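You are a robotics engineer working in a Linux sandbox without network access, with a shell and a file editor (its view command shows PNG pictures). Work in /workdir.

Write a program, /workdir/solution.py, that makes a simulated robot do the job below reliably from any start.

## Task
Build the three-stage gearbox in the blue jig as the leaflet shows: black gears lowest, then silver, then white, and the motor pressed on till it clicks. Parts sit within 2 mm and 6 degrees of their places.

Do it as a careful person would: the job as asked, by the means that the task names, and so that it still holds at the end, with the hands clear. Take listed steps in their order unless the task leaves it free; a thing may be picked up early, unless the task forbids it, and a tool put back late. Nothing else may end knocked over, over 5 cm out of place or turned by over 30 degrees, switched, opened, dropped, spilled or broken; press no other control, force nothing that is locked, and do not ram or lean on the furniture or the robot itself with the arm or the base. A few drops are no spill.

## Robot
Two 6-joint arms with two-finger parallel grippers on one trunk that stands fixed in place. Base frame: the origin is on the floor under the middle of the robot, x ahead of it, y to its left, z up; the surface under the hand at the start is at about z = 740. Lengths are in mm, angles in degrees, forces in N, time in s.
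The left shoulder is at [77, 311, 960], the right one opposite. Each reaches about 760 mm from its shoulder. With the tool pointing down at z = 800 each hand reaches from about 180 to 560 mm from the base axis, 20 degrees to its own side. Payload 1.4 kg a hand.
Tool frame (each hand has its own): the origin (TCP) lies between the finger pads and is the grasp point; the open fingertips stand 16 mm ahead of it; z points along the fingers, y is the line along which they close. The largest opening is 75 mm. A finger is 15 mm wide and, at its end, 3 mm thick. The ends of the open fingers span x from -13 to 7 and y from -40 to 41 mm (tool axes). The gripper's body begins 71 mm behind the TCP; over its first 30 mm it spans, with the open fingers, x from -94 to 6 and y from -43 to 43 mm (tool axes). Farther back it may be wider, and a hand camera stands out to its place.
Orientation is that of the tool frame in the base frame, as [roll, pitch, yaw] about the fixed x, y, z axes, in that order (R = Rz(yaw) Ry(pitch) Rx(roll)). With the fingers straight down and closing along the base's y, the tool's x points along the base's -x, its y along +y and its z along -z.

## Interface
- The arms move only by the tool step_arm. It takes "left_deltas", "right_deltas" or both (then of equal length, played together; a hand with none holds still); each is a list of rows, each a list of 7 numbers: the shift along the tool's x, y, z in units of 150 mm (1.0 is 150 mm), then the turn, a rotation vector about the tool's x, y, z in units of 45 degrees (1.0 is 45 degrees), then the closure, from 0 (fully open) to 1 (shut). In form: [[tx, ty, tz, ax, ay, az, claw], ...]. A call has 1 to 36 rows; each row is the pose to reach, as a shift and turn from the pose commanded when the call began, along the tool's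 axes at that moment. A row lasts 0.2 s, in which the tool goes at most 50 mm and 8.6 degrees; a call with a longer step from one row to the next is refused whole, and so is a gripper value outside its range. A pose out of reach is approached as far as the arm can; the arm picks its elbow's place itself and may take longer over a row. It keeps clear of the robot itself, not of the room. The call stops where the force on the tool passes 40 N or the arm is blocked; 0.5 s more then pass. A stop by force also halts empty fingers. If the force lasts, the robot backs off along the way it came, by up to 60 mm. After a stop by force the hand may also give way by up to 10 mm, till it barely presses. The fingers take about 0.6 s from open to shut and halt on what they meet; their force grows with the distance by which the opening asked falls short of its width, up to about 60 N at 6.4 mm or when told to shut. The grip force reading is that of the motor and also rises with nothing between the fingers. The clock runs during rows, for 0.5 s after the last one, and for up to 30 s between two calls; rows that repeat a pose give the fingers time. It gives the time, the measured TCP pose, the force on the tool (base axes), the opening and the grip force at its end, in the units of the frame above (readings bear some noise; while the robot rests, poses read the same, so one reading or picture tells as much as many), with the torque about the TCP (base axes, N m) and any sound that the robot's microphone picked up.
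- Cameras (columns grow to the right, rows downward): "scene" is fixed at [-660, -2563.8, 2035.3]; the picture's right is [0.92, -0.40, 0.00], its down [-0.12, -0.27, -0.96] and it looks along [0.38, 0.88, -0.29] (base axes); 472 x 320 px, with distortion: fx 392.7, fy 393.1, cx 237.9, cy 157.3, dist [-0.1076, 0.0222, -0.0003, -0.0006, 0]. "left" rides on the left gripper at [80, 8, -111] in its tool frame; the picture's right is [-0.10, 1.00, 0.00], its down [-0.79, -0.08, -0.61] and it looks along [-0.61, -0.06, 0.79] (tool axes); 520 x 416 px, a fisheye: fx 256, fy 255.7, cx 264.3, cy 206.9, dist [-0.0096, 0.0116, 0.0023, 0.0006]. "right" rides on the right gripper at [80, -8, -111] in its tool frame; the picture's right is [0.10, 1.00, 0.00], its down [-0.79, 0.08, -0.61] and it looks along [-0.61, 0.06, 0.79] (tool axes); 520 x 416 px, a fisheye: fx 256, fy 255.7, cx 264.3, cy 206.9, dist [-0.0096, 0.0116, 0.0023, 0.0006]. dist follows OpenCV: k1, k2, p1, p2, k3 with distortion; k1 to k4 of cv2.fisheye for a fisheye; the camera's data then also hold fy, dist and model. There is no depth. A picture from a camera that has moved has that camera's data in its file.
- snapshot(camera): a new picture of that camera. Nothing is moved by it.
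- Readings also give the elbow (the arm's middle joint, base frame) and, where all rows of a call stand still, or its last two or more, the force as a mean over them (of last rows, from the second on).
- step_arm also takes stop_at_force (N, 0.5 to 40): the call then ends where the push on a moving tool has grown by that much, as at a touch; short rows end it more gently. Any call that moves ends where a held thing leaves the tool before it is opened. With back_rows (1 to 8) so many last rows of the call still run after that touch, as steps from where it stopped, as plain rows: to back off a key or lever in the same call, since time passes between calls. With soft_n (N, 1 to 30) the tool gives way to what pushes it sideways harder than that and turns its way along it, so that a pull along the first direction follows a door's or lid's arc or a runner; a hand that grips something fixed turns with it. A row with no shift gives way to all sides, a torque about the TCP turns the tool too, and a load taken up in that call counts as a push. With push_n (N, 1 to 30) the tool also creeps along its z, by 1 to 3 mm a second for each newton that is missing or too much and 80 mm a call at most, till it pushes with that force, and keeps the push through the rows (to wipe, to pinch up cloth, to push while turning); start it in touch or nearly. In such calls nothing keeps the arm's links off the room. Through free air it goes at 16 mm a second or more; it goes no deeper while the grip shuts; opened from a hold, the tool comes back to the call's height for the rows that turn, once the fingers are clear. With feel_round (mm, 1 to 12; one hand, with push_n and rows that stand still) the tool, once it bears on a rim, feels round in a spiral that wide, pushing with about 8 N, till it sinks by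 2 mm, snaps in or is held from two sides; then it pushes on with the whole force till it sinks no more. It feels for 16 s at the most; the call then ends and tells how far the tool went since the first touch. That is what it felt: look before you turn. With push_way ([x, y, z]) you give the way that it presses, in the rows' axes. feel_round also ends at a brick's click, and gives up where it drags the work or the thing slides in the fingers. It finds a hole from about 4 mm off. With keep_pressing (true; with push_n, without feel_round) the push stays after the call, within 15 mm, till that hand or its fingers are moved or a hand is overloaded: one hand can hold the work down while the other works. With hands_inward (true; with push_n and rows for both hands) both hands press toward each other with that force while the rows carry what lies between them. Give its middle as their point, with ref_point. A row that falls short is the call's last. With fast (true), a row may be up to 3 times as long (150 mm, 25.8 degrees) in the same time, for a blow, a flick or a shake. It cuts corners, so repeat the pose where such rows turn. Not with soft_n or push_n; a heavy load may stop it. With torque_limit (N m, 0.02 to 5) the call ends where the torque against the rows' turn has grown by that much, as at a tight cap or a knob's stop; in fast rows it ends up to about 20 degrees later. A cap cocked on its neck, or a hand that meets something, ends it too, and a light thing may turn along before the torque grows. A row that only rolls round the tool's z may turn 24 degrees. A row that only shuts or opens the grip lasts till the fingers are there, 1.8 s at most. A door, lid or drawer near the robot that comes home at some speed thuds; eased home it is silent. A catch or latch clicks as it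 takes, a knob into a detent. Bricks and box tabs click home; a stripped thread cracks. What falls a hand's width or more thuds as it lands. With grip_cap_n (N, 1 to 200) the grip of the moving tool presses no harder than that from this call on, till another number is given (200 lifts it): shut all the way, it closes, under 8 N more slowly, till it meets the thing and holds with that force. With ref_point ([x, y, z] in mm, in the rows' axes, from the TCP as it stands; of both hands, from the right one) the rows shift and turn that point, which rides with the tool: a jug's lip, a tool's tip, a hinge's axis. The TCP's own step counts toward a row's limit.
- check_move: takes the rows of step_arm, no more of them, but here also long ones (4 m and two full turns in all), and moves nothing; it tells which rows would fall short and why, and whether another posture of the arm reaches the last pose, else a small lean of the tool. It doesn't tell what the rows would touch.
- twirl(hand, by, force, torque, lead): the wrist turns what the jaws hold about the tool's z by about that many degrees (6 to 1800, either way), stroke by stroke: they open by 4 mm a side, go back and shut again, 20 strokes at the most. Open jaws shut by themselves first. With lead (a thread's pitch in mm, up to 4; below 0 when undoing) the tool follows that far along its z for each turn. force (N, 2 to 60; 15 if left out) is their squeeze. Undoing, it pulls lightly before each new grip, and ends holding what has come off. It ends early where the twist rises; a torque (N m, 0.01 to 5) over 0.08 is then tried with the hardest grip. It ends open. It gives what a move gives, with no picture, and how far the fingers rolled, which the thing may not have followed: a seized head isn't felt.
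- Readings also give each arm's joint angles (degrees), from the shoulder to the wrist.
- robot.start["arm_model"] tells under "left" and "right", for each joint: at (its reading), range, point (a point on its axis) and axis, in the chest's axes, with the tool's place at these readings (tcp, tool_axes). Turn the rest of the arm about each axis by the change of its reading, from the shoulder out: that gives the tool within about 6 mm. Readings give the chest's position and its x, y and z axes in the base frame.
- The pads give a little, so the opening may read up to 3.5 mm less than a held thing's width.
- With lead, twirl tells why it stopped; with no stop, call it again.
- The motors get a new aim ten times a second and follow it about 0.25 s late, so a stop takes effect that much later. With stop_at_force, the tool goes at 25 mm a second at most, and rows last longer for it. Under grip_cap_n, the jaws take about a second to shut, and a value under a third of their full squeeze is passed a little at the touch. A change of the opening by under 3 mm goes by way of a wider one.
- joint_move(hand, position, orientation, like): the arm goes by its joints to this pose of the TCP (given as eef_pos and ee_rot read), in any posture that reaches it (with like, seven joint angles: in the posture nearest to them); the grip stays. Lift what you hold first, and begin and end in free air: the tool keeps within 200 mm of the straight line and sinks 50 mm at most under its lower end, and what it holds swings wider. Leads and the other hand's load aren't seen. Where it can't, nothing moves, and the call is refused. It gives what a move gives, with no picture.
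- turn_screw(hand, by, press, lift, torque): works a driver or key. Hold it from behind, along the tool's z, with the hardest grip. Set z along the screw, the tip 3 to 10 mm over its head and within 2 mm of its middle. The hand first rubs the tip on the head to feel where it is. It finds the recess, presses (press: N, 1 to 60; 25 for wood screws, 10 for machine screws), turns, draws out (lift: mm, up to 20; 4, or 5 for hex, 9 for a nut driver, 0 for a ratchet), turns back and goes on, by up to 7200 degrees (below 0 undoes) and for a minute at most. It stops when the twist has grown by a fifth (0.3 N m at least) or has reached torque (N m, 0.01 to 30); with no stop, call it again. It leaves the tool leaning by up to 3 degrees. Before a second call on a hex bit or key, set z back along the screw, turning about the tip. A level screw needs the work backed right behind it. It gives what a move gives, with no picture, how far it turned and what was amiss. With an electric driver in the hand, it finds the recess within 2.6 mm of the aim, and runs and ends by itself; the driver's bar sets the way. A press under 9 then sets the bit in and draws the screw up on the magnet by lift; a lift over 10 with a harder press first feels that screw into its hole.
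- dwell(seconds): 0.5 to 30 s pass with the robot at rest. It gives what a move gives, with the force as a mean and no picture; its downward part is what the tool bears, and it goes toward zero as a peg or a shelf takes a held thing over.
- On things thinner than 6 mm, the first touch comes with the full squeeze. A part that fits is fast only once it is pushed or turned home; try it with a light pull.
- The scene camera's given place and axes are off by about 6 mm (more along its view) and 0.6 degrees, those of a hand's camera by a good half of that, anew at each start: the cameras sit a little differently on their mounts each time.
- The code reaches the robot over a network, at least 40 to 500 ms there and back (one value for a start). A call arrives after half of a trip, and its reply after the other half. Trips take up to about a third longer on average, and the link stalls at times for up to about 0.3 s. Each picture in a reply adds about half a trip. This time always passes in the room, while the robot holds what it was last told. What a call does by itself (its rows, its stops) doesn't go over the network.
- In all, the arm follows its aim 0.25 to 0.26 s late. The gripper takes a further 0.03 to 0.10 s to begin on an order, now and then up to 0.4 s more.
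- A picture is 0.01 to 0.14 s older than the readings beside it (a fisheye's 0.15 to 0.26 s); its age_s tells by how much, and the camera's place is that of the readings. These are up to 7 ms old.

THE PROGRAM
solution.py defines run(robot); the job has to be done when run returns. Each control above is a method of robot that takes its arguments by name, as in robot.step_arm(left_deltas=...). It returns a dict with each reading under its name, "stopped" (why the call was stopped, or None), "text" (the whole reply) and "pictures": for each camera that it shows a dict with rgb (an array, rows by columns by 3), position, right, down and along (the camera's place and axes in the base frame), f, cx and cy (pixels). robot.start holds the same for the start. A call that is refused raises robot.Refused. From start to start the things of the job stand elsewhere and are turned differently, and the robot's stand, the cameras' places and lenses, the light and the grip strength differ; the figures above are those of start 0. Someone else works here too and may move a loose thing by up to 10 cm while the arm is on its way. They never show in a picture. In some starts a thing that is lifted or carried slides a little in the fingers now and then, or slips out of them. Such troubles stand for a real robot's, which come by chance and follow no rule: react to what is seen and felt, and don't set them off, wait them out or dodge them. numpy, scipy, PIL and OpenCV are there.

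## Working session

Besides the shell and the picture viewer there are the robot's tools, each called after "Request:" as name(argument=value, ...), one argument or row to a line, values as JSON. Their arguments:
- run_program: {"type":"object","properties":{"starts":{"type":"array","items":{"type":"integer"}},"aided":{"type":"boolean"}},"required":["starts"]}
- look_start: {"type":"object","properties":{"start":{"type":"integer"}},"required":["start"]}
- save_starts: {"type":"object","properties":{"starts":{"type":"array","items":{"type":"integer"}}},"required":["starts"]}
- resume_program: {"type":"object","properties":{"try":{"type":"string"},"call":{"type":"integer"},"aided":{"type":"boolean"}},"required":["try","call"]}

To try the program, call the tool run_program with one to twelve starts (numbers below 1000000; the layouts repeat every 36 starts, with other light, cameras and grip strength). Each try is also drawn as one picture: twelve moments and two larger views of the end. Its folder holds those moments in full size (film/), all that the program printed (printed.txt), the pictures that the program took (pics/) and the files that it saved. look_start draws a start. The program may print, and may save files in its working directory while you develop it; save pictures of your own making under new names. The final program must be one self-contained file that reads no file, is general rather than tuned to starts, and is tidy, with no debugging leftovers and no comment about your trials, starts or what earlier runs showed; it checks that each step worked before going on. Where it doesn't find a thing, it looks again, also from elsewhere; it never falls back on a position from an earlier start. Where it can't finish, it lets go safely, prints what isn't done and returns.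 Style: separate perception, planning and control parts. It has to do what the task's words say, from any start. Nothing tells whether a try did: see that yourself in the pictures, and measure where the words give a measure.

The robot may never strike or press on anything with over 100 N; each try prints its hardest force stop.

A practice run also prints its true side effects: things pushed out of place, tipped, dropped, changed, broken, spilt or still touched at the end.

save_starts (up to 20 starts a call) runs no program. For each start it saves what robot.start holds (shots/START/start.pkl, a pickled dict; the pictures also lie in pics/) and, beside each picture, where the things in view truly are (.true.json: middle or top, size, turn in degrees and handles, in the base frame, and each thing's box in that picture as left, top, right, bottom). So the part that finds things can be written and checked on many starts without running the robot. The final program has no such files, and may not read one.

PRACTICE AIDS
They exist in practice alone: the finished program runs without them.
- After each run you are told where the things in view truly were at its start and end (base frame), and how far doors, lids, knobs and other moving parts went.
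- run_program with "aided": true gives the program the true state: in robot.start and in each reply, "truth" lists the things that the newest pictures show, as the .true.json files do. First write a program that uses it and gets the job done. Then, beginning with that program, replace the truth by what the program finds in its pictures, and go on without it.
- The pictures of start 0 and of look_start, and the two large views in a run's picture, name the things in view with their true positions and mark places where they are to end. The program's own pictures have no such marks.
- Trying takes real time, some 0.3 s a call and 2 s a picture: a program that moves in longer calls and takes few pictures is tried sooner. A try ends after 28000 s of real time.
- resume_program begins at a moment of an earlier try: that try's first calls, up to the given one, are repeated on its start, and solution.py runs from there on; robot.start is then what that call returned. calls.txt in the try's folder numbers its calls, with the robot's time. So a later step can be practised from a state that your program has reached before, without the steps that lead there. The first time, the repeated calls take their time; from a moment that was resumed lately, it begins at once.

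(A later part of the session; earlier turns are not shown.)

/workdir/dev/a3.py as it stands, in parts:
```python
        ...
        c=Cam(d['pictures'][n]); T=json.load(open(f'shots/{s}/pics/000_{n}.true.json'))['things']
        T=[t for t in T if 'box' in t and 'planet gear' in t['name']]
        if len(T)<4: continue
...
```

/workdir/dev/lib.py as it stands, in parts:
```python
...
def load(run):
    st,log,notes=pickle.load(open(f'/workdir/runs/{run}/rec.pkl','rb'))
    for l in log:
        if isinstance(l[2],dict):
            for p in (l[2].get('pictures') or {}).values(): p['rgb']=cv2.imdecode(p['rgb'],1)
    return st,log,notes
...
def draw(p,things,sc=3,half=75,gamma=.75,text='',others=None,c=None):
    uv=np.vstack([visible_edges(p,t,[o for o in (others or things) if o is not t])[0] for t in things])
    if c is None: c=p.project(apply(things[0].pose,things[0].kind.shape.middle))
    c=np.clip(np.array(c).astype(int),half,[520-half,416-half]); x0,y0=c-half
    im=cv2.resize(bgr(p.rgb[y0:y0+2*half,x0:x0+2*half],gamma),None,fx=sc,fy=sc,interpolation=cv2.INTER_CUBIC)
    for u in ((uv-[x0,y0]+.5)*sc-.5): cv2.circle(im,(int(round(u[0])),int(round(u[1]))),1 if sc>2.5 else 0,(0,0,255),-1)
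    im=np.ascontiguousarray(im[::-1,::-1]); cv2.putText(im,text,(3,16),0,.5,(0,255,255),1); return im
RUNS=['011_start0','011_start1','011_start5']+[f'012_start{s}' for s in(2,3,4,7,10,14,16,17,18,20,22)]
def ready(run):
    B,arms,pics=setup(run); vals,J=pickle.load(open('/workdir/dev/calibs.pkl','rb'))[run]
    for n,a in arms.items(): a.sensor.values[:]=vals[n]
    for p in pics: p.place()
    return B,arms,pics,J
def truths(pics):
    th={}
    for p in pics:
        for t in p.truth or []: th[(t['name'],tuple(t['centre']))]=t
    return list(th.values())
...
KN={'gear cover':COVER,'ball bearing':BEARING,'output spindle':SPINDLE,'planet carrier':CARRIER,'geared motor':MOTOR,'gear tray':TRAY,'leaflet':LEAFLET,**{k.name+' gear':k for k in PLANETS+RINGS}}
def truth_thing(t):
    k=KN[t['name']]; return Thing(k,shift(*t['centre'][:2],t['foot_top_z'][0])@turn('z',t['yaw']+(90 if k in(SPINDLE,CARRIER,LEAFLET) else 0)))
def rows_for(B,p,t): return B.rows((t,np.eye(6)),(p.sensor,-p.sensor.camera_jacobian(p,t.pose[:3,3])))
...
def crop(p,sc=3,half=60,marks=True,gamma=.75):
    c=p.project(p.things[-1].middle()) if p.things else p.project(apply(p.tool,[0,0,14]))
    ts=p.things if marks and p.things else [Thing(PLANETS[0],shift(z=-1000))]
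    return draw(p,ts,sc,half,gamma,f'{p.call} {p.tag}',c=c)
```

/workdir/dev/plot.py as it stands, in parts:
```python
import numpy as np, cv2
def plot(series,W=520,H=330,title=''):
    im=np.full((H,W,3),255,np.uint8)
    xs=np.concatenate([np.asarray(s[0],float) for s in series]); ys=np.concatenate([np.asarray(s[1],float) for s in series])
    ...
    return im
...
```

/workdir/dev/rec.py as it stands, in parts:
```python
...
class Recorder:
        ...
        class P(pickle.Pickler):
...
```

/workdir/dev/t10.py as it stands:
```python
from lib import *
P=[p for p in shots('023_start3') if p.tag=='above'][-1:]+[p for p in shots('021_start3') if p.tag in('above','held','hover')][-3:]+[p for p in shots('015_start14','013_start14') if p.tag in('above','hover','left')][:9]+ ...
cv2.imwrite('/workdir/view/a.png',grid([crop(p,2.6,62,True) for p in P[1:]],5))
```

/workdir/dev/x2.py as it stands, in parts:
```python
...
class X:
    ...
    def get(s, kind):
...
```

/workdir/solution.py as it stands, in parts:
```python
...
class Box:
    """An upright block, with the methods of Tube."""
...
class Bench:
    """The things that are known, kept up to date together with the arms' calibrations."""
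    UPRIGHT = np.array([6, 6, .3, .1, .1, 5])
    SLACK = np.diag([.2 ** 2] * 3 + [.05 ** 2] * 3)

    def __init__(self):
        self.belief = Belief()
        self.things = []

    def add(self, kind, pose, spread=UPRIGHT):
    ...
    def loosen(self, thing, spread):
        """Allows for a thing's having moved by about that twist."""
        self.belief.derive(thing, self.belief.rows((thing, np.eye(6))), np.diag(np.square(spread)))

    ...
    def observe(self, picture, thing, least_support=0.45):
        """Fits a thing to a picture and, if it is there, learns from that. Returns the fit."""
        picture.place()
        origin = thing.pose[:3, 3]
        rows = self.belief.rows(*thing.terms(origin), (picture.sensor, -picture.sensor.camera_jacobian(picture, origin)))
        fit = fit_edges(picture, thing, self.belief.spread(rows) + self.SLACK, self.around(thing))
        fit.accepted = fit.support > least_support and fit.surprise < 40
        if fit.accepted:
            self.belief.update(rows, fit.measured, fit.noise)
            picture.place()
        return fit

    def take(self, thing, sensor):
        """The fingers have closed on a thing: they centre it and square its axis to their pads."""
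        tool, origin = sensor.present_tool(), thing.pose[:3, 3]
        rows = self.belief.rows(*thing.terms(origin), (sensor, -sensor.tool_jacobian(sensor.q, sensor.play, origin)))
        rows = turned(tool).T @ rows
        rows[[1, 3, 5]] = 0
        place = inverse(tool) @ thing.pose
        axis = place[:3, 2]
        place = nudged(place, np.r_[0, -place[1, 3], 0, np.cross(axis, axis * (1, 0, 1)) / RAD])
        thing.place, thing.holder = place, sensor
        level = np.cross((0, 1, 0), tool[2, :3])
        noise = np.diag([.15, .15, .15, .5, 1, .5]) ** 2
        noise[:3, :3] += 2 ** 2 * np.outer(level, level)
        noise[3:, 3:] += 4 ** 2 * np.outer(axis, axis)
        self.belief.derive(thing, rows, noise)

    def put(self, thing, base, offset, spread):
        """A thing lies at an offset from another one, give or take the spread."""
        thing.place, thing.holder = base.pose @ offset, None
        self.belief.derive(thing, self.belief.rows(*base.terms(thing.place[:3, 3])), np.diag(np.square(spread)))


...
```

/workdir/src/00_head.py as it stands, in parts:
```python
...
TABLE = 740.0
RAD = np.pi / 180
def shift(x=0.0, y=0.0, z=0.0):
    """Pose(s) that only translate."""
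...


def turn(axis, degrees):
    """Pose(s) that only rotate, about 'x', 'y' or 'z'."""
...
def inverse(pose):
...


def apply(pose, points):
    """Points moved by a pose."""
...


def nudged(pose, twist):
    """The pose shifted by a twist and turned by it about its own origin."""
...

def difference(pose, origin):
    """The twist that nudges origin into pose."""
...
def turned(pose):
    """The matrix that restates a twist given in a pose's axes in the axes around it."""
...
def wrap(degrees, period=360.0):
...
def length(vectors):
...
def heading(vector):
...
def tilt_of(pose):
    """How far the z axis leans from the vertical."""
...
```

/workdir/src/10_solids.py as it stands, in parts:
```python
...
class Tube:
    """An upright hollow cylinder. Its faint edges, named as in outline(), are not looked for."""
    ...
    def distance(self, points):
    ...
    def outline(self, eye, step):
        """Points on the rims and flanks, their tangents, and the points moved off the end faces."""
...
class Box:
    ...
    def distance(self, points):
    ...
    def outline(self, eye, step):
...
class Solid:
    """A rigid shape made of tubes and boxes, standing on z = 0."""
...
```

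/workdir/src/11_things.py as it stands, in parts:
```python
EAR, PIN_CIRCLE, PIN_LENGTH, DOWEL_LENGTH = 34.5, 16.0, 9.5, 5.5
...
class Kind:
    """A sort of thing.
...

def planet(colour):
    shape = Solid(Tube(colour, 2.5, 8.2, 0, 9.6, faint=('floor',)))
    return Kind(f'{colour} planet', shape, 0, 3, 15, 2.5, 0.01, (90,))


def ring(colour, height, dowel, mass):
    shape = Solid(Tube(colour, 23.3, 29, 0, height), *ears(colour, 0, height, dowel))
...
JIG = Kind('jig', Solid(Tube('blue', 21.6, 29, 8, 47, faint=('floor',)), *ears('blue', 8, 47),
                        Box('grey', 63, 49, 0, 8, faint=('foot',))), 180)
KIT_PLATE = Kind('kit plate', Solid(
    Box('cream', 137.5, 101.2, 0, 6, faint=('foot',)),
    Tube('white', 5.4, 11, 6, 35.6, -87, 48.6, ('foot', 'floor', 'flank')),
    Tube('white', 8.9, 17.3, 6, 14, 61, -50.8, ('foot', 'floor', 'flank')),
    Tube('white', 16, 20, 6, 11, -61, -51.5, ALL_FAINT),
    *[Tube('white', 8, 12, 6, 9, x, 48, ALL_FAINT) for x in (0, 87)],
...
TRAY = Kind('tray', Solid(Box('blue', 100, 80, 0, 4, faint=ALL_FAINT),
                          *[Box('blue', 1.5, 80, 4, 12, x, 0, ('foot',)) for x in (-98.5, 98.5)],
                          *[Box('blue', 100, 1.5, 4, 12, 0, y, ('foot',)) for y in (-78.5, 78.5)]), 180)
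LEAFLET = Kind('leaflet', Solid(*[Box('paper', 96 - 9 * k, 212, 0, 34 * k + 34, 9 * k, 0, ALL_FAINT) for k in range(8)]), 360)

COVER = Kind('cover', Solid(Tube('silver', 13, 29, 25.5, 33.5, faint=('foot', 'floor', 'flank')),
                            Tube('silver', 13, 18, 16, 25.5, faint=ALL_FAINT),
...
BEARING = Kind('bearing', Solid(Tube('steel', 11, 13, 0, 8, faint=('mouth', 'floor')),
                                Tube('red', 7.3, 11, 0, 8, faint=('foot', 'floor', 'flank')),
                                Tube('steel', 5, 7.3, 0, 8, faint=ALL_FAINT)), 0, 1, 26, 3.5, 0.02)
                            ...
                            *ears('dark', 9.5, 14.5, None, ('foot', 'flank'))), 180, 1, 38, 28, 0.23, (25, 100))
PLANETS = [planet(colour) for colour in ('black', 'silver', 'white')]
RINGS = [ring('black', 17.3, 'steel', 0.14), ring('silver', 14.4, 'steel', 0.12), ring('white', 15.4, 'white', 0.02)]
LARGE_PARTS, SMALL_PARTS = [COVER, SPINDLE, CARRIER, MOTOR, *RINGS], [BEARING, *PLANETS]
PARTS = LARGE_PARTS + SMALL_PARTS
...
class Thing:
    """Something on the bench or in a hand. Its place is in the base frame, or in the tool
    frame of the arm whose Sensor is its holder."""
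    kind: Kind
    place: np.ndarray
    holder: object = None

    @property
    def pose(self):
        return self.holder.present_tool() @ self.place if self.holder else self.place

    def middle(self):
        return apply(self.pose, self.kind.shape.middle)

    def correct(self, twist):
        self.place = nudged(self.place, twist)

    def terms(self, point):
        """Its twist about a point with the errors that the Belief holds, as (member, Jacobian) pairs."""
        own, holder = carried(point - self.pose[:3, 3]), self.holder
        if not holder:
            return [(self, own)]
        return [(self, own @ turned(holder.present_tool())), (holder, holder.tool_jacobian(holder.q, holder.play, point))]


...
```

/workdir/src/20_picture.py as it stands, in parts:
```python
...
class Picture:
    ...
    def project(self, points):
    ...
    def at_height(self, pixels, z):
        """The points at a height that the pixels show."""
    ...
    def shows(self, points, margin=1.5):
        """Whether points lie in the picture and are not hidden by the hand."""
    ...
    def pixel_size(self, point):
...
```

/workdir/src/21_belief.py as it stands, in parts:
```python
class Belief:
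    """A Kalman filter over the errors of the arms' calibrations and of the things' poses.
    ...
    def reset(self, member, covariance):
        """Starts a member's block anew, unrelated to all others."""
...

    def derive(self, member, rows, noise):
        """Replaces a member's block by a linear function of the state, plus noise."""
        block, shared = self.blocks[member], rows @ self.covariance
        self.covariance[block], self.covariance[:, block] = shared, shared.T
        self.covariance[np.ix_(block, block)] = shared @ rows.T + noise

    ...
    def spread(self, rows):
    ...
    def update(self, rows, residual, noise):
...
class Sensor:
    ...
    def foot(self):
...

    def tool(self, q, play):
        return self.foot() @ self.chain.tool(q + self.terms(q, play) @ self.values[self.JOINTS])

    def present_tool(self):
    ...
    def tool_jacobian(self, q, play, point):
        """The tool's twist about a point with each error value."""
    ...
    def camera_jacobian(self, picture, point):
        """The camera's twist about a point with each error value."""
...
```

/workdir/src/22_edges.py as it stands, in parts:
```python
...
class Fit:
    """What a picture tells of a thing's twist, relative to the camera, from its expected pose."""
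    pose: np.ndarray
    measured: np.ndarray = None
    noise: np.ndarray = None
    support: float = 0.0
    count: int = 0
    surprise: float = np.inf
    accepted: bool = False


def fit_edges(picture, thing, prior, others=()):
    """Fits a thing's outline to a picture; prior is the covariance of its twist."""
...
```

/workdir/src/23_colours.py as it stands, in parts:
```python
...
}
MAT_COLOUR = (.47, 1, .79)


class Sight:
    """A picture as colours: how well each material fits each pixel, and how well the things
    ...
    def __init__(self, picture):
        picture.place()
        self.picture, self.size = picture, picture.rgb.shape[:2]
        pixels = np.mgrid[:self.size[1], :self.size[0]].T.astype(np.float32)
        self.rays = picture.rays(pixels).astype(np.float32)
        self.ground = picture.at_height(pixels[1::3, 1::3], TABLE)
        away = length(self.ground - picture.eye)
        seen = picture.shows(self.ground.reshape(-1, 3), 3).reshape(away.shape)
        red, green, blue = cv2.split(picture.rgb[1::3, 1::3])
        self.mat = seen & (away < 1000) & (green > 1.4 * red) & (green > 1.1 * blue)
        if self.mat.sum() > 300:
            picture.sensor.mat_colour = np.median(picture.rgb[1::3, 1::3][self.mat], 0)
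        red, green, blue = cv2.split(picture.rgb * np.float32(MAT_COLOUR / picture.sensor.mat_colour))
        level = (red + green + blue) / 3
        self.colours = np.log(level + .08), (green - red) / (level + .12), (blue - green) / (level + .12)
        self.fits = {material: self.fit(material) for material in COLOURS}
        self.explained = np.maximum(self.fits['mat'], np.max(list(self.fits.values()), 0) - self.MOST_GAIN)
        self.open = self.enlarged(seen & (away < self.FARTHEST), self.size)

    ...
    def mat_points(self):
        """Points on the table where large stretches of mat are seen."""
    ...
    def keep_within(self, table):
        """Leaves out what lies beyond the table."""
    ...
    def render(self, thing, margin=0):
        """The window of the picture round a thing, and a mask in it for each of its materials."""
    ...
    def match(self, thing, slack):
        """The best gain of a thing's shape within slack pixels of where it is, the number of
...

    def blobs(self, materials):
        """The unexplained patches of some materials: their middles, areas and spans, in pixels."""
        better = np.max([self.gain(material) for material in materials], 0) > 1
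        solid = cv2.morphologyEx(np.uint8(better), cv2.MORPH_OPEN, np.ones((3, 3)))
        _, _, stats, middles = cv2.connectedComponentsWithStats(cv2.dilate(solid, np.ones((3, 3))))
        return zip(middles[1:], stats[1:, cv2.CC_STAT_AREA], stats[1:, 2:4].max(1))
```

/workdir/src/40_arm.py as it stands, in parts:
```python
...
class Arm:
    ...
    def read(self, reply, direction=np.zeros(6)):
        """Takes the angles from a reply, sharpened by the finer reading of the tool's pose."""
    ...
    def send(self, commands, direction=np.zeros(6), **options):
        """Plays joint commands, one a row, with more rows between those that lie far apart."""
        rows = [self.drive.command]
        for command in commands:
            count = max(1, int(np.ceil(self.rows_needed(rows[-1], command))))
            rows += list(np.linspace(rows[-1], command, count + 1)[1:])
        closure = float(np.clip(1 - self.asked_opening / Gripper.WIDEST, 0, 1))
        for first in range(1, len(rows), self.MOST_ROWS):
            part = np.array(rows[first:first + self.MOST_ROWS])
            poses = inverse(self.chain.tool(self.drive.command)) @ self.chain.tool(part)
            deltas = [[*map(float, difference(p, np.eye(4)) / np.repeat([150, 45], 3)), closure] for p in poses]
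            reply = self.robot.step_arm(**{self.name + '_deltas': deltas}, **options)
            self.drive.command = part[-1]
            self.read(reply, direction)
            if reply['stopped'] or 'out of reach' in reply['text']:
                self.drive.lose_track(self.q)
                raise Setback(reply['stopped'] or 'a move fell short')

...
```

```bash
cd /workdir/dev; python3 - <<'EOF'
from lib import *
import re,collections
st,log,notes=load('023_start3'); 
l=[l for l in log if l[0]=='step_arm'][20][2]; print(l['text']); print(list(l))
c=collections.Counter()
for f in glob.glob('/workdir/runs/*/rec.pkl'):
    for l in pickle.load(open(f,'rb'))[1]:
        if isinstance(l[2],dict):
            for line in l[2]['text'].split('\n'):
                if not re.match(r'(left|right)_|chest|clock',line): c[re.sub(r'[-\d.]+','#',line)[:170]]+=1
for k,v in c.most_common(25): print(v,k)
for s in range(24):
    T={}
    for f in glob.glob(f'/workdir/shots/{s}/**/*.true.json',recursive=True)+glob.glob(f'/workdir/shots/{s}/*.true.json'):
        d=json.load(open(f)); d=d if isinstance(d,list) else d.get('things',d)
        for t in d: T[(t['name'],tuple(t['centre']))]=t
    print(s,[(t['name'][:7],round(t['foot_top_z'][0])) for t in T.values() if 'planet gear' in t['name'] and t['foot_top_z'][0]>741],end='; ')
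EOF
```

```text
clock: 78.6
left_eef_pos: [509.7, 220.3, 795.3]
left_ee_rot: [-178.2, 20.2, 167.4]
left_force: [-2.1, 0.5, 0.9]
left_wrist_torque: [-0.06, -0.02, -0.04]
left_gripper_width: 72.3
left_finger_force: 0.1
left_joint angles: [9.3, 41.4, 0.0, 91.2, 27.3, 87.1, -3.1]
left_elbow: [251.5, 270.3, 1160.4]
right_eef_pos: [198.4, -598.7, 976.0]
right_ee_rot: [179.6, 0.1, 114.6]
right_force: [1.3, -0.3, -0.5]
right_wrist_torque: [-0.04, 0.03, -0.06]
right_gripper_width: 75.0
right_finger_force: 0.2
right_joint angles: [-65.3, 22.4, 0.0, 78.5, 78.9, 89.6, 0.1]
right_elbow: [106.8, -411.2, 1207.7]
left joints allow a turn about the tool's z of: [120.0, -120.0]
chest position: [0.0, 0.0, 959.9]
chest axes: [[1.0, 0.0, 0.0], [0.0, 1.0, 0.0], [0.0, 0.0, 1.0]]
['stopped', 'text', 'clock', 'left_eef_pos', 'left_ee_rot', 'left_force', 'left_wrist_torque', 'left_gripper_width', 'left_finger_force', 'left_joint angles', 'left_elbow', 'right_eef_pos', 'right_ee_rot', 'right_force', 'right_wrist_torque', 'right_gripper_width', 'right_finger_force', 'right_joint angles', 'right_elbow', "left joints allow a turn about the tool's z of", 'chest position', 'chest axes', 'truth', 'pictures']
2261 right joints allow a turn about the tool's z of: [#, #]
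1273 head pan, tilt: [#, #]
650 taken
389 left joints allow a turn about the tool's z of: [#, #]
189 every row is in reach
46 right hand would fall short: row # (row #: the arm would meet the robot's body; short by # mm and # degrees; no clear posture reaches the last pose from here; it does wit
24 right hand would fall short: row # (row #: the arm would meet the robot's body; short by # mm and # degrees; no clear posture reaches the last pose from here)
19 right hand out of reach, approached as far as the arm can: row # (row #: the arm would meet the other arm; short by # mm and # degrees)
8 right hand out of reach, approached as far as the arm can: row # (row #: joint # at its end (# is at the shoulder); short by # mm and # degrees)
7 right hand out of reach, approached as far as the arm can: row # (row #: the arm would meet the robot's body; short by # mm and # degrees)
7 right hand out of reach, approached as far as the arm can: row # (row #: the arm can't take that pose from this posture; short by # mm and # degrees)
3 stops so far: #
2 right hand out of reach, approached as far as the arm can: row # (row #: joint #, # at its end (# is at the shoulder); short by # mm and # degrees)
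1 right hand would fall short: row # (row #: the arm would meet the robot's body; short by # mm and # degrees; another posture of the arm reaches the last pose)
1 stopped in row # (left hand): the arm was blocked; the commanded pose is now the measured one
0 [('black p', 746), ('black p', 744)]; 1 []; 2 []; 3 [('black p', 744)]; 4 [('black p', 744), ('silver ', 744)]; 5 []; 6 []; 7 [('black p', 744)]; 8 [('black p', 744)]; 9 [('black p', 744), ('silver ', 744)]; 10 [('silver ', 744), ('silver ', 746)]; 11 [('silver ', 744)]; 12 []; 13 [('black p', 744), ('silver ', 744)]; 14 [('white p', 744)]; 15 [('black p', 744), ('black p', 744)]; 16 []; 17 [('silver ', 744), ('white p', 744)]; 18 []; 19 [('black p', 744), ('white p', 744)]; 20 []; 21 [('silver ', 744), ('white p', 744)]; 22 []; 23 [('black p', 746)]; 
```

```bash
cd /workdir; python3 - <<'EOF'
def sub(f,a,b):
    s=open(f).read(); assert s.count(a)==1,(f,a,s.count(a)); open(f,'w').write(s.replace(a,b))
f='src/11_things.py'
sub(f,'''def planet(colour):
    shape = Solid(Tube(colour, 2.5, 8.2, 0, 9.6, faint=('floor',)))
    return Kind(f'{colour} planet', shape, 0, 3, 15, 2.5, 0.01, (90,))


''','')
sub(f,'''PLANETS = [planet(colour) for colour in ('black', 'silver', 'white')]
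''','''PLANET = Kind('planet', Solid(Tube('gear', 2.5, 8.2, 0, 9.6, faint=('floor',))), 0, 9, 15, 2.5, 0.01, (90,))
''')
sub(f,'[BEARING, *PLANETS]','[BEARING, PLANET]')
sub(f,'''    frame of the arm whose Sensor is its holder."""
    kind: Kind
    place: np.ndarray
    holder: object = None
''','''    frame of the arm whose Sensor is its holder. Its shade is its log brightness."""
    kind: Kind
    place: np.ndarray
    holder: object = None
    shade: float = 0.0
    fitted: bool = False
''')
sub(f,'''COVER = Kind(''','''STAND = Kind('robot stand', Solid(Box('dark', 168, 450, 0, 862)), 360)

COVER = Kind(''')
f='src/23_colours.py'
sub(f,'''        self.explained = np.maximum(''','''        self.fits['gear'] = np.max([self.fits[material] for material in ('black', 'dark', 'silver', 'white')], 0)
        self.explained = np.maximum(''')
sub(f,'''MAT_COLOUR = (.47, 1, .79)
''','''MAT_COLOUR = (.47, 1, .79)
PLANET_SHADES = {'black': -1.0, 'silver': 0.35, 'white': 0.85}
''')
sub(f,'''    def blobs(''','''    def brightness(self, thing):
        """The log brightness of the pixels that a thing covers."""
        window, masks = self.render(thing)
        return self.colours[0][window][(sum(masks.values()) > 0) & self.open[window]]

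    def blobs(''')
sub('src/21_belief.py','''    def tool(self, q, play):
        return self.foot() @ self.chain.tool(q + self.terms(q, play) @ self.values[self.JOINTS])
''','''    def true_angles(self, q, play=np.zeros(6)):
        return q + self.terms(q, play) @ self.values[self.JOINTS]

    def tool(self, q, play):
        return self.foot() @ self.chain.tool(self.true_angles(q, play))
''')
EOF
cat > src/24_bench.py <<'EOF'


class Table:
    """The outline of the mat, as far as it has been seen."""

    def __init__(self):
        self.corners = np.zeros((0, 2))

    def widen(self, points):
        points = np.float32(np.vstack([self.corners, points]))
        if len(points):
            self.corners = cv2.approxPolyDP(cv2.convexHull(points), 2, True)[:, 0]

    def margin(self, points):
        """How far points lie within the outline."""
        sides = np.roll(self.corners, -1, 0) - self.corners
        margins = [(points[..., :2] - corner) @ (side[::-1] * (-1, 1) / length(side)) for corner, side in zip(self.corners, sides)]
        return np.min(margins + [np.full(points.shape[:-1], np.inf)], 0)


class Bench:
    """The things that are known, kept up to date together with the arms' calibrations."""
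    UPRIGHT, TILTED = np.array([6, 6, .3, .3, .3, 12]), np.array([6, 6, 3, 10, 10, 15])
    SLACK = np.diag([.2 ** 2] * 3 + [.05 ** 2] * 3)

    def __init__(self):
        self.belief = Belief()
        self.things = []
        self.table = Table()

    def add(self, thing, spread):
        self.things.append(thing)
        self.belief.reset(thing, np.diag(np.square(spread)))
        return thing

    def forget(self, thing):
        self.things.remove(thing)
        self.belief.drop(thing)

    def loosen(self, thing, spread):
        """Allows for a thing's having moved by about that twist."""
        self.belief.derive(thing, self.belief.rows((thing, np.eye(6))), np.diag(np.square(spread)))

    def lacks(self, kind):
        return sum(thing.kind is kind for thing in self.things) < kind.count

    def loose_parts(self):
        return [thing for thing in self.things if thing.kind in PARTS and not thing.fitted and not thing.holder]

    def around(self, thing, reach=70):
        return [other for other in self.things if other is not thing and
                length(other.middle() - thing.middle()) < other.kind.shape.extent + thing.kind.shape.extent + reach]

    def overlaps(self, thing):
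        points = apply(thing.pose, np.vstack([thing.kind.shape.rims, thing.kind.shape.middle]))
        return any(other.kind in PARTS + [JIG] and other.kind.shape.distance(apply(inverse(other.pose), points)).min() < -4
                   for other in self.around(thing, 0))

    def floor(self, point):
        """The height of the flat surface under a point."""
        heights = [TABLE]
        for thing in self.things:
            if thing.kind in (JIG, KIT_PLATE, TRAY):
                base = next(piece for piece in thing.kind.shape.pieces if isinstance(piece, Box))
                if base.distance(apply(inverse(thing.pose), point) * (1, 1, 0)) <= 0:
                    heights.append(TABLE + base.top)
        return max(heights)

    def seen_from(self, picture, thing):
        """The rows that give a thing's twist relative to a camera."""
        origin = thing.pose[:3, 3]
        return self.belief.rows(*thing.terms(origin), (picture.sensor, -picture.sensor.camera_jacobian(picture, origin)))

    def fit(self, picture, thing, spread=np.zeros(6)):
        """Fits a thing to a picture, allowing it a further spread, and learns nothing from it."""
        picture.place()
        prior = self.belief.spread(self.seen_from(picture, thing)) + self.SLACK + np.diag(np.square(spread))
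        return fit_edges(picture, thing, prior, self.around(thing))

    def observe(self, picture, thing):
        """Fits a thing to a picture and, if it is there, learns from that."""
        fit = self.fit(picture, thing)
        if fit.good:
            self.belief.update(self.seen_from(picture, thing), fit.measured, fit.noise)
            picture.place()
        return fit.good

    def take(self, thing, sensor):
        """The fingers have closed on a thing: they centre it and square its axis to their pads."""
        tool, origin = sensor.present_tool(), thing.pose[:3, 3]
        rows = self.belief.rows(*thing.terms(origin), (sensor, -sensor.tool_jacobian(sensor.q, sensor.play, origin)))
        rows = turned(tool).T @ rows
        rows[[1, 3, 5]] = 0
        place = inverse(tool) @ thing.pose
        axis = place[:3, 2]
        place = nudged(place, np.r_[0, -place[1, 3], 0, np.cross(axis, axis * (1, 0, 1)) / RAD])
        thing.place, thing.holder, thing.fitted = place, sensor, False
        level = np.cross((0, 1, 0), tool[2, :3])
        noise = np.diag([.15, .15, .15, .5, 1, .5]) ** 2
        noise[:3, :3] += 2 ** 2 * np.outer(level, level)
        noise[3:, 3:] += 4 ** 2 * np.outer(axis, axis)
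        self.belief.derive(thing, rows, noise)

    def touch(self, thing, base, height):
        """A held thing has come to rest at a height, which rises and falls with that of its base."""
        origin = thing.pose[:3, 3]
        rows = self.belief.rows(*thing.terms(origin)) - (self.belief.rows(*base.terms(origin)) if base else 0)
        self.belief.update(rows[2:3], np.clip([height - origin[2]], -3, 3), np.eye(1) * 0.6 ** 2)

    def put(self, thing, base, offset, spread):
        """A thing lies at an offset from another one, give or take the spread."""
        thing.place, thing.holder, thing.fitted = base.pose @ offset, None, True
        self.belief.derive(thing, self.belief.rows(*base.terms(thing.place[:3, 3])), np.diag(np.square(spread)))
EOF
python3 - <<'EOF'
def sub(f,a,b):
    s=open(f).read(); assert s.count(a)==1,(f,a,s.count(a)); open(f,'w').write(s.replace(a,b))
sub('/workdir/src/21_belief.py','''    def derive(''','''    def drop(self, member):
        block = self.blocks.pop(member)
        self.covariance = np.delete(np.delete(self.covariance, block, 0), block, 1)
        self.blocks = {other: rows - len(block) * (rows[0] > block[0]) for other, rows in self.blocks.items()}

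    def derive(''')
sub('/workdir/src/22_edges.py','''    accepted: bool = False
''','''
    @property
    def good(self):
        return self.support > 0.45 and self.surprise < 40
''')
s=open('/workdir/src/22_edges.py').read()
s+='''

def pin_yaw(picture, disc):
    """The turn about its axis that lays a disc's three pins on the picture's small spots."""
    level = np.log(picture.rgb.mean(2) + 15)
    size = int(3.2 / picture.pixel_size(disc.middle())) * 2 + 3
    spots = cv2.morphologyEx(level, cv2.MORPH_TOPHAT, cv2.getStructuringElement(cv2.MORPH_ELLIPSE, (size, size)))
    spots += cv2.morphologyEx(level, cv2.MORPH_BLACKHAT, cv2.getStructuringElement(cv2.MORPH_ELLIPSE, (size, size)))
    heights = disc.kind.shape.height - np.array([0, 1, 2, 4, 6])
    yaws = np.arange(-60, 300, 3)
    points = np.einsum('aij,hj->ahi', (disc.pose @ turn('z', yaws))[:, :3], np.array([(PIN_CIRCLE, 0, z, 1) for z in heights]))
    strength = cv2.remap(cv2.GaussianBlur(spots, (0, 0), 0.7), np.float32(picture.project(points)), None, cv2.INTER_LINEAR)
    return yaws[np.sqrt(strength).mean(1).reshape(3, -1).sum(0).argmax()]
'''
open('/workdir/src/22_edges.py','w').write(s)
EOF
cat > src/25_search.py <<'EOF'


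def resting_attitudes(kind):
    """The ways in which a kind of thing can rest, as rotations."""
    upright = [turn('z', yaw) for yaw in kind.yaws(20 if kind.period == 180 else 360)]
    return upright + [turn('z', way) @ turn('y', tilt) @ turn('z', yaw) for tilt in kind.tilts
                      for way in range(0, 180 if tilt == 90 else 360, 30) for yaw in kind.yaws(45 if kind.period == 180 else 360)]


@dataclass(eq=False)
class Guess:
    """A thing that may lie in a picture, its gain in all pictures, and its gain for each pixel."""
    thing: Thing
    sight: Sight
    gain: float = 0.0
    density: float = 0.0
    rivals: list = None

    @property
    def upright(self):
        return tilt_of(self.thing.pose) < 5


class Finder:
    """Finds things in pictures by trying their shapes on the colours that nothing else explains."""
    LEAST_DENSITY, TILT_DOUBT = 0.7, 0.9

    def __init__(self, bench, pictures):
        self.bench, self.sights = bench, [Sight(picture) for picture in pictures]
        self.adopted = {}
        bench.table.widen(np.vstack([sight.mat_points() for sight in self.sights]))
        for sight in self.sights:
            sight.keep_within(bench.table)
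        loose = bench.loose_parts()
        for thing in bench.things:
            if thing not in loose:
                self.explain(thing)
        for part in loose:
            if self.gone(part):
                bench.forget(part)
        for part in bench.loose_parts():
            self.explain(part)

    def explain(self, thing):
        for sight in self.sights:
            sight.explain(thing)

    def gone(self, part):
        """Whether a part is missing from a place that is in plain view."""
        gain = covered = 0
        for sight in self.sights:
            picture = sight.picture
            if length(part.middle() - picture.eye) < 300 and picture.shows(apply(part.pose, part.kind.shape.rims), 5).all():
                match = sight.match(part, int(8 / picture.pixel_size(part.middle())))
                gain, covered = gain + match[0], covered + match[1]
        return covered > 60 and gain < 0.1 * covered

    def rested(self, kind, attitude, picture, pixel):
        """A thing that rests in an attitude with its middle at a pixel."""
        middle = apply(attitude, kind.shape.middle)
        above = middle[2] - apply(attitude, kind.shape.rims)[:, 2].min()
        point = picture.at_height(pixel, TABLE + 3 + above)
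        point = picture.at_height(pixel, self.bench.floor(point) + above)
        return Thing(kind, shift(*(point - middle)) @ attitude)

    def guesses(self, kinds):
        """Lays each kind upright on each patch, and keeps one guess of a kind for each place."""
        materials = {piece.material for kind in kinds for piece in kind.shape.pieces} - {'mirror'}
        options = []
        for sight in self.sights:
            for pixel, area, span in sight.blobs(materials):
                scale = sight.picture.pixel_size(sight.picture.at_height(pixel, TABLE + 15))
                for kind in kinds:
                    if area * scale ** 2 > 0.7 * min(kind.shape.radius, 45) ** 2:
                        gain, covered, middle = sight.match(self.rested(kind, np.eye(4), sight.picture, pixel), span // 2 + 2)
                        if gain > 0.1 * covered > 0:
                            options.append(Guess(self.rested(kind, np.eye(4), sight.picture, middle), sight, gain))
        kept = []
        for guess in sorted(options, key=lambda option: -option.gain):
            thing = guess.thing
            if not any(other.thing.kind is thing.kind and length(other.thing.middle() - thing.middle()) < 10 for other in kept):
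                kept.append(guess)
        return kept

    def weigh(self, guess):
        gain, covered = np.sum([sight.match(guess.thing, 2)[:2] for sight in self.sights], 0)
        guess.gain, guess.density = gain, gain / (covered + 10)

    def try_attitudes(self, guess):
        """The guess in the attitude that fits best, with the next best ones as its rivals."""
        kind, picture = guess.thing.kind, guess.sight.picture
        pixel = picture.project(guess.thing.middle())
        slack = int(0.3 * kind.shape.radius / picture.pixel_size(guess.thing.middle())) + 1
        options = []
        for attitude in resting_attitudes(kind):
            gain, _, middle = guess.sight.match(self.rested(kind, attitude, picture, pixel), slack)
            options.append(Guess(self.rested(kind, attitude, picture, middle), guess.sight, gain))
        options.sort(key=lambda option: -option.gain)
        options = [o for o in options if o.upright][:2] + [o for o in options if not o.upright][:4]
        for option in options:
            self.weigh(option)
            option.rivals = options
        doubt = 0 if kind is PLANET else self.TILT_DOUBT
        return max(options, key=lambda option: option.gain * (1 if option.upright else doubt))

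    def find(self, kinds):
        """Adds the things of those kinds that are seen and not yet known, the surest first."""
        kinds = [kind for kind in kinds if self.bench.lacks(kind)]
        guesses, found = self.guesses(kinds) if kinds else [], []
        for guess in guesses:
            self.weigh(guess)
        while guesses:
            guess = max(guesses, key=lambda option: option.gain)
            guesses.remove(guess)
            if not self.bench.lacks(guess.thing.kind) or self.bench.overlaps(guess.thing):
                continue
            if not guess.rivals:
                guesses.append(self.try_attitudes(guess))
            elif guess.density > self.LEAST_DENSITY:
                found.append(self.adopt(guess))
                for other in guesses:
                    if length(other.thing.middle() - guess.thing.middle()) < 100:
                        self.weigh(other)
        return found

    def adopt(self, guess):
        thing = self.bench.add(guess.thing, Bench.UPRIGHT if guess.upright else Bench.TILTED)
        thing.shade = np.percentile(np.concatenate([sight.brightness(thing) for sight in self.sights] + [[0]]), 60)
        self.adopted[thing] = guess
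        self.explain(thing)
        return thing

    def find_parts(self):
        return self.find(LARGE_PARTS) + self.find(SMALL_PARTS)

    def sharpen(self, part):
        """Lets its edges decide how a part just found lies. Returns whether they are there."""
        guess, bench = self.adopted[part], self.bench
        picture, options = guess.sight.picture, []
        for place, upright in [(rival.thing.place, rival.upright) for rival in guess.rivals]:
            part.place, spread = place, Bench.UPRIGHT if upright else Bench.TILTED
            bench.belief.reset(part, np.diag(spread ** 2))
            fit = bench.fit(picture, part)
            if part.kind.period == 120:
                part.place = fit.pose @ turn('z', pin_yaw(picture, Thing(part.kind, fit.pose)))
                fit = bench.fit(picture, part)
            if upright or tilt_of(fit.pose) > 6:
                options.append((fit.support * (1 if upright else self.TILT_DOUBT), part.place, spread))
        _, part.place, spread = max(options, key=lambda option: option[0])
        bench.belief.reset(part, np.diag(spread ** 2))
        return bench.observe(picture, part)

    def find_flat(self, kind, material, half_sizes, yaws, offset=0.0):
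        """Finds a large thing by the rectangle of its colour on the table, offset along its x."""
        cell, low = 5, np.array([100, -900])
        grid = np.dstack([*np.mgrid[low[0]:1100:cell, low[1]:900:cell], np.full((1000 // cell, 1800 // cell), TABLE + 3)])
        total, weight = np.zeros(grid.shape[:2]), np.full(grid.shape[:2], 0.3)
        for sight in self.sights:
            pixels = np.float32(sight.picture.project(grid))
            total += cv2.remap(sight.gain(material) / Sight.MOST_GAIN, pixels, None, cv2.INTER_NEAREST)
            weight += cv2.remap(np.float32(sight.open), pixels, None, cv2.INTER_NEAREST)
        reach = int(length(half_sizes) / cell) + 8
        around = np.dstack(np.mgrid[-reach:reach + 1, -reach:reach + 1]) * cell
        options = []
        for yaw in yaws:
            beyond = (abs(around @ turn('z', yaw)[:2, :2]) - half_sizes).max(2)
            pattern = np.float32(np.where(beyond < 0, 1, -1) * (abs(beyond) < 24))
            scores = cv2.filter2D(np.float32(total / weight), -1, pattern, borderType=cv2.BORDER_CONSTANT) / abs(pattern).sum()
            options.append((scores.max(), yaw, low + cell * np.array(np.unravel_index(scores.argmax(), scores.shape))))
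        score, yaw, point = max(options, key=lambda option: option[0])
        if score > 0.2:
            thing = self.bench.add(Thing(kind, shift(*point, TABLE) @ turn('z', yaw) @ shift(-offset)), [5, 5, .3, .03, .03, 2])
            for sight in sorted(self.sights, key=lambda sight: length(sight.picture.eye - thing.middle()))[:3]:
                if kind is not LEAFLET:
                    self.bench.observe(sight.picture, thing)
            self.explain(thing)

    def find_fixtures(self, jig):
        """Finds what stands about besides the parts. The kit plate lies square to the jig."""
        yaw = heading(jig.pose[:3, 0])
        for kind, *description in ((KIT_PLATE, 'cream', (137, 101), yaw + np.arange(-4, 5, 2)),
                                   (TRAY, 'blue', (100, 80), range(0, 180, 3)),
                                   (LEAFLET, 'paper', (70, 210), range(-30, 31, 2), -26)):
            if self.bench.lacks(kind):
                self.find_flat(kind, *description)
EOF
cd dev; sed -i 's/\*\*{k.name+. gear.:k for k in PLANETS+RINGS}/**{k.name+" gear":k for k in RINGS},**{c+" planet gear":PLANET for c in PLANET_SHADES}/; s/PLANETS\[0\]/PLANET/' lib.py
cat > d1.py <<'EOF'
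from lib import *
def detect(r,verbose=True):
    B,arms,pics,J=ready(r); S=[p for i,p in enumerate(p for p in pics if p.tag=='survey') if i%7]; b=Bench(); b.belief=B; t0=time.time()
    B.covariance*=.02
    jig=b.add(Thing(JIG,J),[.1]*6); f=Finder(b,S); t1=time.time()
    f.find_fixtures(jig); t2=time.time()
    f.find_parts(); ev={t:(g.gain,g.density) for t,g in f.adopted.items()}
    T=truths(pics); out=[]
    for t in b.things[1:]:
        if t.kind is KIT_PLATE: out.append('plate %s'%difference(inverse(J)@t.pose,np.eye(4))[[0,1,5]])
        c=[u for u in T if KN[u['name']] is t.kind]
        if not c: continue
        u=min(c,key=lambda u:length(t.middle()[:2]-u['centre'][:2])); e=t.middle()[:2]-u['centre'][:2]; dy=wrap(heading(t.pose[:3,0])-u['yaw']-(90 if t.kind is LEAFLET else 0),t.kind.period) if t.kind.period>=180 else 0
        bad=t.kind is PLANET and abs(t.shade-PLANET_SHADES[u['name'].split()[0]])>.22
        if bad or length(e)>8 or abs(dy)>15 or abs(tilt_of(t.pose)-u['tilt'])>10 or (t in ev and ev[t][1]<1.0): out.append('%s %s %.0f tilt %.0f/%.0f %s %.2f'%(u['name'],e.round(),dy,tilt_of(t.pose),u['tilt'],np.round(ev.get(t,0),1),t.shade))
    print(r,'%.1f %.1f %.1f s'%(t1-t0,t2-t1,time.time()-t2),'LACKS',[k.name for k in PARTS+[KIT_PLATE,TRAY,LEAFLET] if b.lacks(k)],' | '.join(out),flush=True)
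    return b,f
if __name__=='__main__':
    from multiprocessing import Pool
    cv2.setNumThreads(1)
    def go(r): detect(r)
    with Pool(2) as P: P.map(go,sys.argv[1:] or RUNS,1)
EOF
python3 d1.py
```

```text
011_start0 1.0 1.4 4.0 s LACKS [] plate [258.05  -0.28   0.4 ] | black planet gear [4. 2.] 0 tilt 0/0 [1946.4    2.4] -0.28 | black planet gear [ 11. 196.] 0 tilt 0/0 [663.6   1.4] 0.54 | black planet gear [79. -6.] 0 tilt 0/0 [631.5   1.1] 0.80
011_start1 1.0 1.2 4.7 s LACKS [] plate [257.75  -0.59  -0.21] | white planet gear [-0. -0.] 0 tilt 0/0 [1649.7    2.4] 0.61 | white planet gear [0. 2.] 0 tilt 0/0 [1520.6    2.5] 0.56 | black planet gear [152. 150.] 0 tilt 0/0 [801.5   1. ] 0.45 | black planet gear [ 58. 335.] 0 tilt 0/0 [581.6   1.5] 0.54
011_start5 1.0 1.5 4.0 s LACKS [] plate [256.94  -0.4   -0.36] | white planet gear [123.  54.] 0 tilt 0/0 [328.7   0.9] 0.63
012_start2 1.2 1.2 4.8 s LACKS [] plate [258.02   0.07  -0.22] | geared motor [5. 6.] -6 tilt 25/22 [20895.5     2. ] -0.25 | black planet gear [-46. 215.] 0 tilt 0/0 [668.4   2.2] 0.41
012_start3 0.8 1.1 5.2 s LACKS [] plate [257.93   2.08   1.02] | black planet gear [-56. 241.] 0 tilt 0/0 [1091.1    2.1] 0.31 | black planet gear [-117.  185.] 0 tilt 0/0 [965.8   1.6] 0.40 | black planet gear [ 6. -2.] 0 tilt 0/0 [836.5   1.5] -0.74
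012_start4 0.8 1.3 5.3 s LACKS [] plate [258.08  -0.8    0.  ] | ball bearing [ 2. -4.] 0 tilt 0/0 [686.3   1. ] 0.23 | silver planet gear [ 2. -2.] 0 tilt 0/0 [590.2   0.9] 0.40 | white planet gear [-109.   68.] 0 tilt 0/0 [336.5   1.5] -1.68
012_start7 1.4 1.2 3.5 s LACKS [] plate [257.45  -1.61  -0.05] | output spindle [8. 6.] 0 tilt 0/0 [2669.2    2. ] -0.06 | ball bearing [-1. -0.] 0 tilt 0/0 [1092.2    1. ] 0.06 | black planet gear [ 55. 193.] 0 tilt 0/0 [704.2   1.5] 0.58
012_start10 1.3 1.3 4.2 s LACKS [] plate [258.51  -0.58   0.29] | planet carrier [2. 4.] 0 tilt 0/31 [5151.8    1.5] 0.84 | silver planet gear [-28. 210.] 0 tilt 0/0 [548.6   1.4] 0.50
012_start14 0.8 1.0 5.2 s LACKS [] plate [257.     1.27   0.04] | ball bearing [ 1. -3.] 0 tilt 0/0 [839.8   0.9] -0.00 | silver planet gear [-124.  -18.] 0 tilt 90/0 [538.7   1.3] -0.36
012_start16 1.6 1.0 4.9 s LACKS [] plate [259.81   0.21  -0.16] | gear cover [3. 8.] 6 tilt 0/15 [9020.5    2.2] 0.21
012_start17 0.9 1.3 4.5 s LACKS [] plate [256.9   -0.93   0.05] | gear cover [2. 3.] -18 tilt 62/62 [9726.6    2.2] 0.29
012_start18 1.1 1.2 4.9 s LACKS [] plate [254.99  -0.86  -0.39] | geared motor [9. 3.] 8 tilt 0/0 [15280.5     2.2] -0.39 | silver planet gear [ 35. 427.] 0 tilt 0/0 [441.2   0.8] 0.60
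012_start20 0.8 1.3 4.5 s LACKS [] plate [257.1   -1.14   0.28] | silver ring gear [3. 0.] 7 tilt 0/0 [3485.2    0.9] -0.23 | white planet gear [-63. -83.] 0 tilt 0/0 [1302.8    2.5] -1.59 | black planet gear [ 1. -1.] 0 tilt 0/0 [1075.7    1.8] -1.22 | black planet gear [ 4. -1.] 0 tilt 0/0 [933.8   1.6] -0.76
012_start22 1.0 1.4 4.3 s LACKS [] plate [256.98  -0.15   0.19] | planet carrier [-0.  5.] 0 tilt 0/31 [2332.1    0.8] 0.97 | silver planet gear [0. 0.] 0 tilt 0/0 [1857.     2.6] 0.08
```

```bash
cd /workdir/dev; cat > d2.py <<'EOF'
from d1 import *
ims=[]
for r in sys.argv[1:]:
    b,f=detect(r); T=truths([s.picture for s in f.sights])
    for t,g in f.adopted.items():
        c=[u for u in T if KN[u['name']] is t.kind]
        if c and min(length(t.middle()[:2]-u['centre'][:2]) for u in c)>9:
            ims.append(draw(g.sight.picture,[t],2,50,.7,'%s %.0f %.1f'%(r[9:],g.gain,g.density)))
cv2.imwrite('/workdir/view/a.png',grid(ims,7))
EOF
python3 d2.py 011_start0 011_start1 011_start5 012_start2 012_start3 012_start4 012_start7 012_start10 012_start14 012_start18 012_start20 >/dev/null
```

```text
(no output)
```

View /workdir/view/a.png

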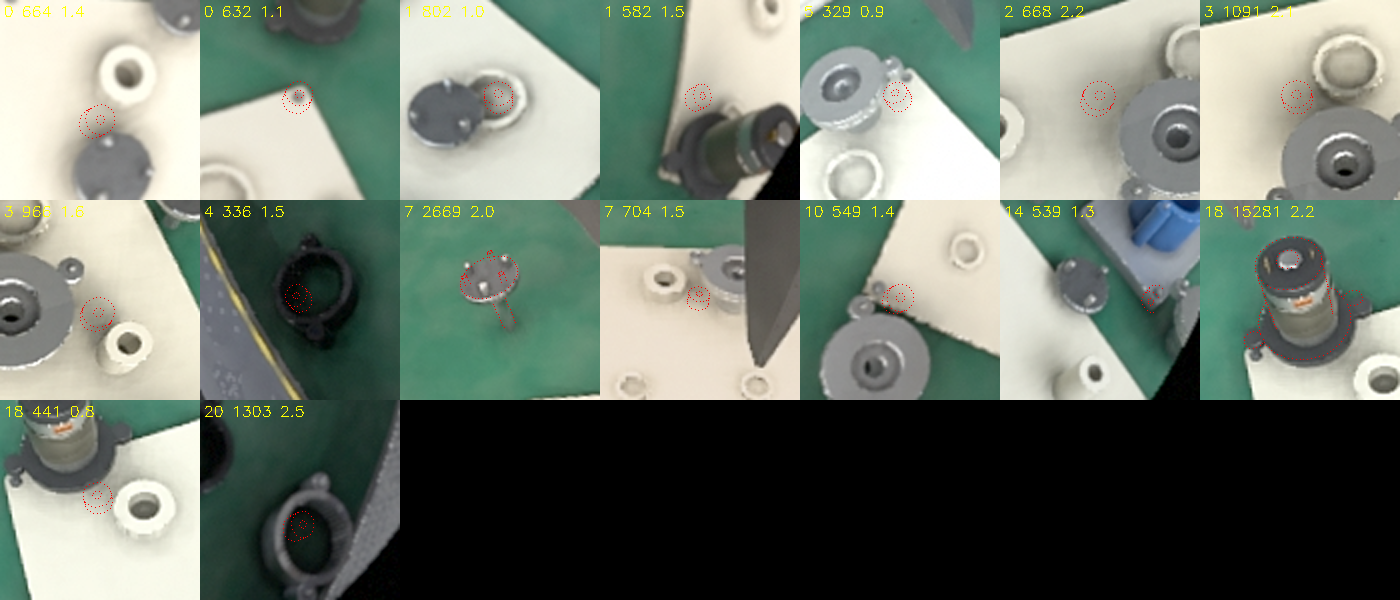

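```bash
cd /workdir; python3 - <<'EOF'
def sub(f,a,b):
    s=open(f).read(); assert s.count(a)==1,(f,a,s.count(a)); open(f,'w').write(s.replace(a,b))
sub('src/23_colours.py','''        red, green, blue = cv2.split(picture.rgb * np.float32(MAT_COLOUR / picture.sensor.mat_colour))
''','''        light = np.log(np.maximum(green, 1) / picture.sensor.mat_colour[1]) * self.mat
        light = cv2.GaussianBlur(light, (0, 0), 10) / (cv2.GaussianBlur(np.float32(self.mat), (0, 0), 10) + 0.1)
        light = cv2.resize(np.exp(light), self.size[::-1])[..., None]
        red, green, blue = cv2.split(np.float32(picture.rgb * (MAT_COLOUR / picture.sensor.mat_colour) / light))
''')
sub('src/25_search.py','''            elif guess.density > self.LEAST_DENSITY:
''','''            elif guess.density > self.LEAST_DENSITY and (guess.thing.kind not in SMALL_PARTS or self.outlined(guess)):
''')
sub('src/25_search.py','''    def adopt(''','''    def outlined(self, guess):
        """Whether a guess has sharp edges, which a shadow lacks."""
        prior, others = np.diag([1.5, 1.5, 1, 1, 1, 1]) ** 2, self.bench.around(guess.thing)
        return any(fit_edges(guess.sight.picture, rival.thing, prior, others).support > 0.55 for rival in guess.rivals[:2])

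    def adopt(''')
EOF
cd dev; python3 - <<'EOF'
import re
s=open('d1.py').read()
s=s.replace("    f.find_parts();","""    sup=[]; ol=f.outlined; T=truths(pics)
    def outl(g):
        v=max(fit_edges(g.sight.picture,rv.thing,np.diag([1.5,1.5,1,1,1,1])**2,b.around(g.thing)).support for rv in g.rivals[:2]); sup.append((min([length(g.thing.middle()[:2]-u['centre'][:2]) for u in T if KN[u['name']] is g.thing.kind]+[99])<9,round(float(v),2))); return ol(g)
    f.outlined=outl
    f.find_parts();""").replace("' | '.join(out),","' | '.join(out),'T',sorted(v for k,v in sup if k)[:3],'F',sorted(v for k,v in sup if not k)[-3:],np.sort([t.shade for t in b.things if t.kind is PLANET])[2:7],")
s=s.replace("        if t.kind is KIT_PLATE: out","        if 0: out")
open('d1.py','w').write(s)
EOF
python3 d1.py
```

```text
011_start1 1.2 1.1 3.8 s LACKS ['bearing'] silver planet gear [-0. -1.] 0 tilt 0/0 [351.    2.1] 0.12 | black planet gear [ 3. -0.] 0 tilt 0/0 [266.6   0.9] -0.96 T [0.35, 0.69, 0.7] F [0.54] [-0.87  0.12  0.22  0.43  0.84]
011_start0 1.1 1.4 5.5 s LACKS ['bearing'] black ring gear [ 2. -1.] -9 tilt 0/0 [4685.7    0.9] -0.80 | black planet gear [5. 1.] 0 tilt 0/0 [1921.3    2.4] -0.27 | black planet gear [ 10. 194.] 0 tilt 0/0 [693.5   1.5] 0.53 | black planet gear [ 0. -1.] 0 tilt 0/0 [423.1   0.8] -0.83 T [0.42, 0.67, 0.74] F [0.4, 0.41, 0.58] [0.35 0.4  0.43 0.53 0.8 ]
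011_start5 0.9 1.0 4.7 s LACKS ['bearing']  T [0.36, 0.8, 0.83] F [] [-0.87  0.4   0.4   0.41  0.66]
012_start2 0.9 1.0 6.2 s LACKS []  T [0.75, 0.79, 0.82] F [0.25, 0.31, 0.39] [-0.88  0.24  0.29  0.32  0.91]
012_start3 1.2 1.3 6.4 s LACKS ['bearing'] black planet gear [ 6. -2.] 0 tilt 0/0 [736.    1.4] -0.67 | white planet gear [-104.  -83.] 0 tilt 0/0 [121.6   1. ] -0.40 T [0.36, 0.74, 0.74] F [0.43, 0.51, 0.64] [-0.4   0.4   0.4   0.47  0.86]
012_start4 1.3 1.5 5.8 s LACKS ['bearing'] white planet gear [-1. -1.] 0 tilt 0/0 [1427.6    2.3] 1.10 | silver planet gear [-1. -1.] 0 tilt 0/0 [1074.4    2.5] 0.67 | silver planet gear [ 2. -2.] 0 tilt 0/0 [585.    0.8] 0.43 | white planet gear [64. 54.] 0 tilt 0/0 [396.7   1.1] 0.21 T [0.48, 0.68, 0.73] F [0.15, 0.38, 0.74] [0.21 0.35 0.43 0.67 0.8 ]
012_start7 1.1 1.2 5.1 s LACKS ['bearing'] output spindle [8. 6.] 0 tilt 0/0 [2552.7    1.9] -0.04 | silver planet gear [ 11. -48.] 0 tilt 0/0 [529.4   0.9] 0.21 T [0.52, 0.82, 0.88] F [0.3, 0.42, 0.71] [0.21 0.37 0.38 0.42 0.73]
012_start10 2.0 1.3 5.3 s LACKS ['planet'] planet carrier [1. 2.] 0 tilt 0/31 [3613.3    1. ] 1.06 | black ring gear [ 0. -1.] 7 tilt 0/0 [4034.     0.9] -0.66 | silver planet gear [-0. -2.] 0 tilt 0/0 [1142.5    1.9] 0.64 | black planet gear [ 1. -1.] 0 tilt 0/0 [884.7   1.5] -0.58 | black planet gear [ 2. -1.] 0 tilt 0/0 [831.7   0.9] -0.86 T [0.56, 0.68, 0.8] F [0.55] [-0.58  0.42  0.64  0.83  0.85]
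012_start14 1.3 1.2 5.7 s LACKS [] ball bearing [ 1. -3.] 0 tilt 0/0 [858.9   1. ] -0.00 T [0.58, 0.76, 0.8] F [0.28] [-0.88  0.21  0.39  0.45  0.88]
012_start16 1.5 1.2 4.4 s LACKS ['bearing'] gear cover [3. 9.] 6 tilt 0/15 [8960.2    2.2] 0.29 T [0.42, 0.74, 0.76] F [] [-0.98  0.36  0.37  0.43  0.9 ]
012_start17 1.2 1.2 4.1 s LACKS [] gear cover [2. 3.] -18 tilt 62/62 [8979.1    2.1] 0.39 | silver planet gear [1. 0.] 0 tilt 0/0 [990.9   1. ] 0.35 T [0.75, 0.76, 0.77] F [] [-0.85  0.33  0.35  0.39  0.91]
012_start18 1.3 1.2 5.2 s LACKS ['bearing'] geared motor [9. 2.] 8 tilt 0/0 [14952.9     2.1] -0.35 | black planet gear [ 8. -4.] 0 tilt 0/0 [113.8   1.1] -0.78 T [0.39, 0.67, 0.75] F [0.49, 0.51, 0.79] [-0.78  0.39  0.45  0.47  0.83]
012_start20 1.6 1.3 5.8 s LACKS [] white planet gear [1. 1.] 0 tilt 0/0 [1749.7    2.4] 1.22 | black planet gear [ 5. -1.] 0 tilt 0/0 [1007.3    1.8] -0.75 T [0.56, 0.65, 0.71] F [] [-0.75  0.4   0.47  0.49  0.77]
012_start22 1.1 1.1 6.4 s LACKS ['carrier', 'bearing']  T [0.45, 0.67, 0.69] F [0.39] [-0.85  0.32  0.35  0.37  0.84]
```

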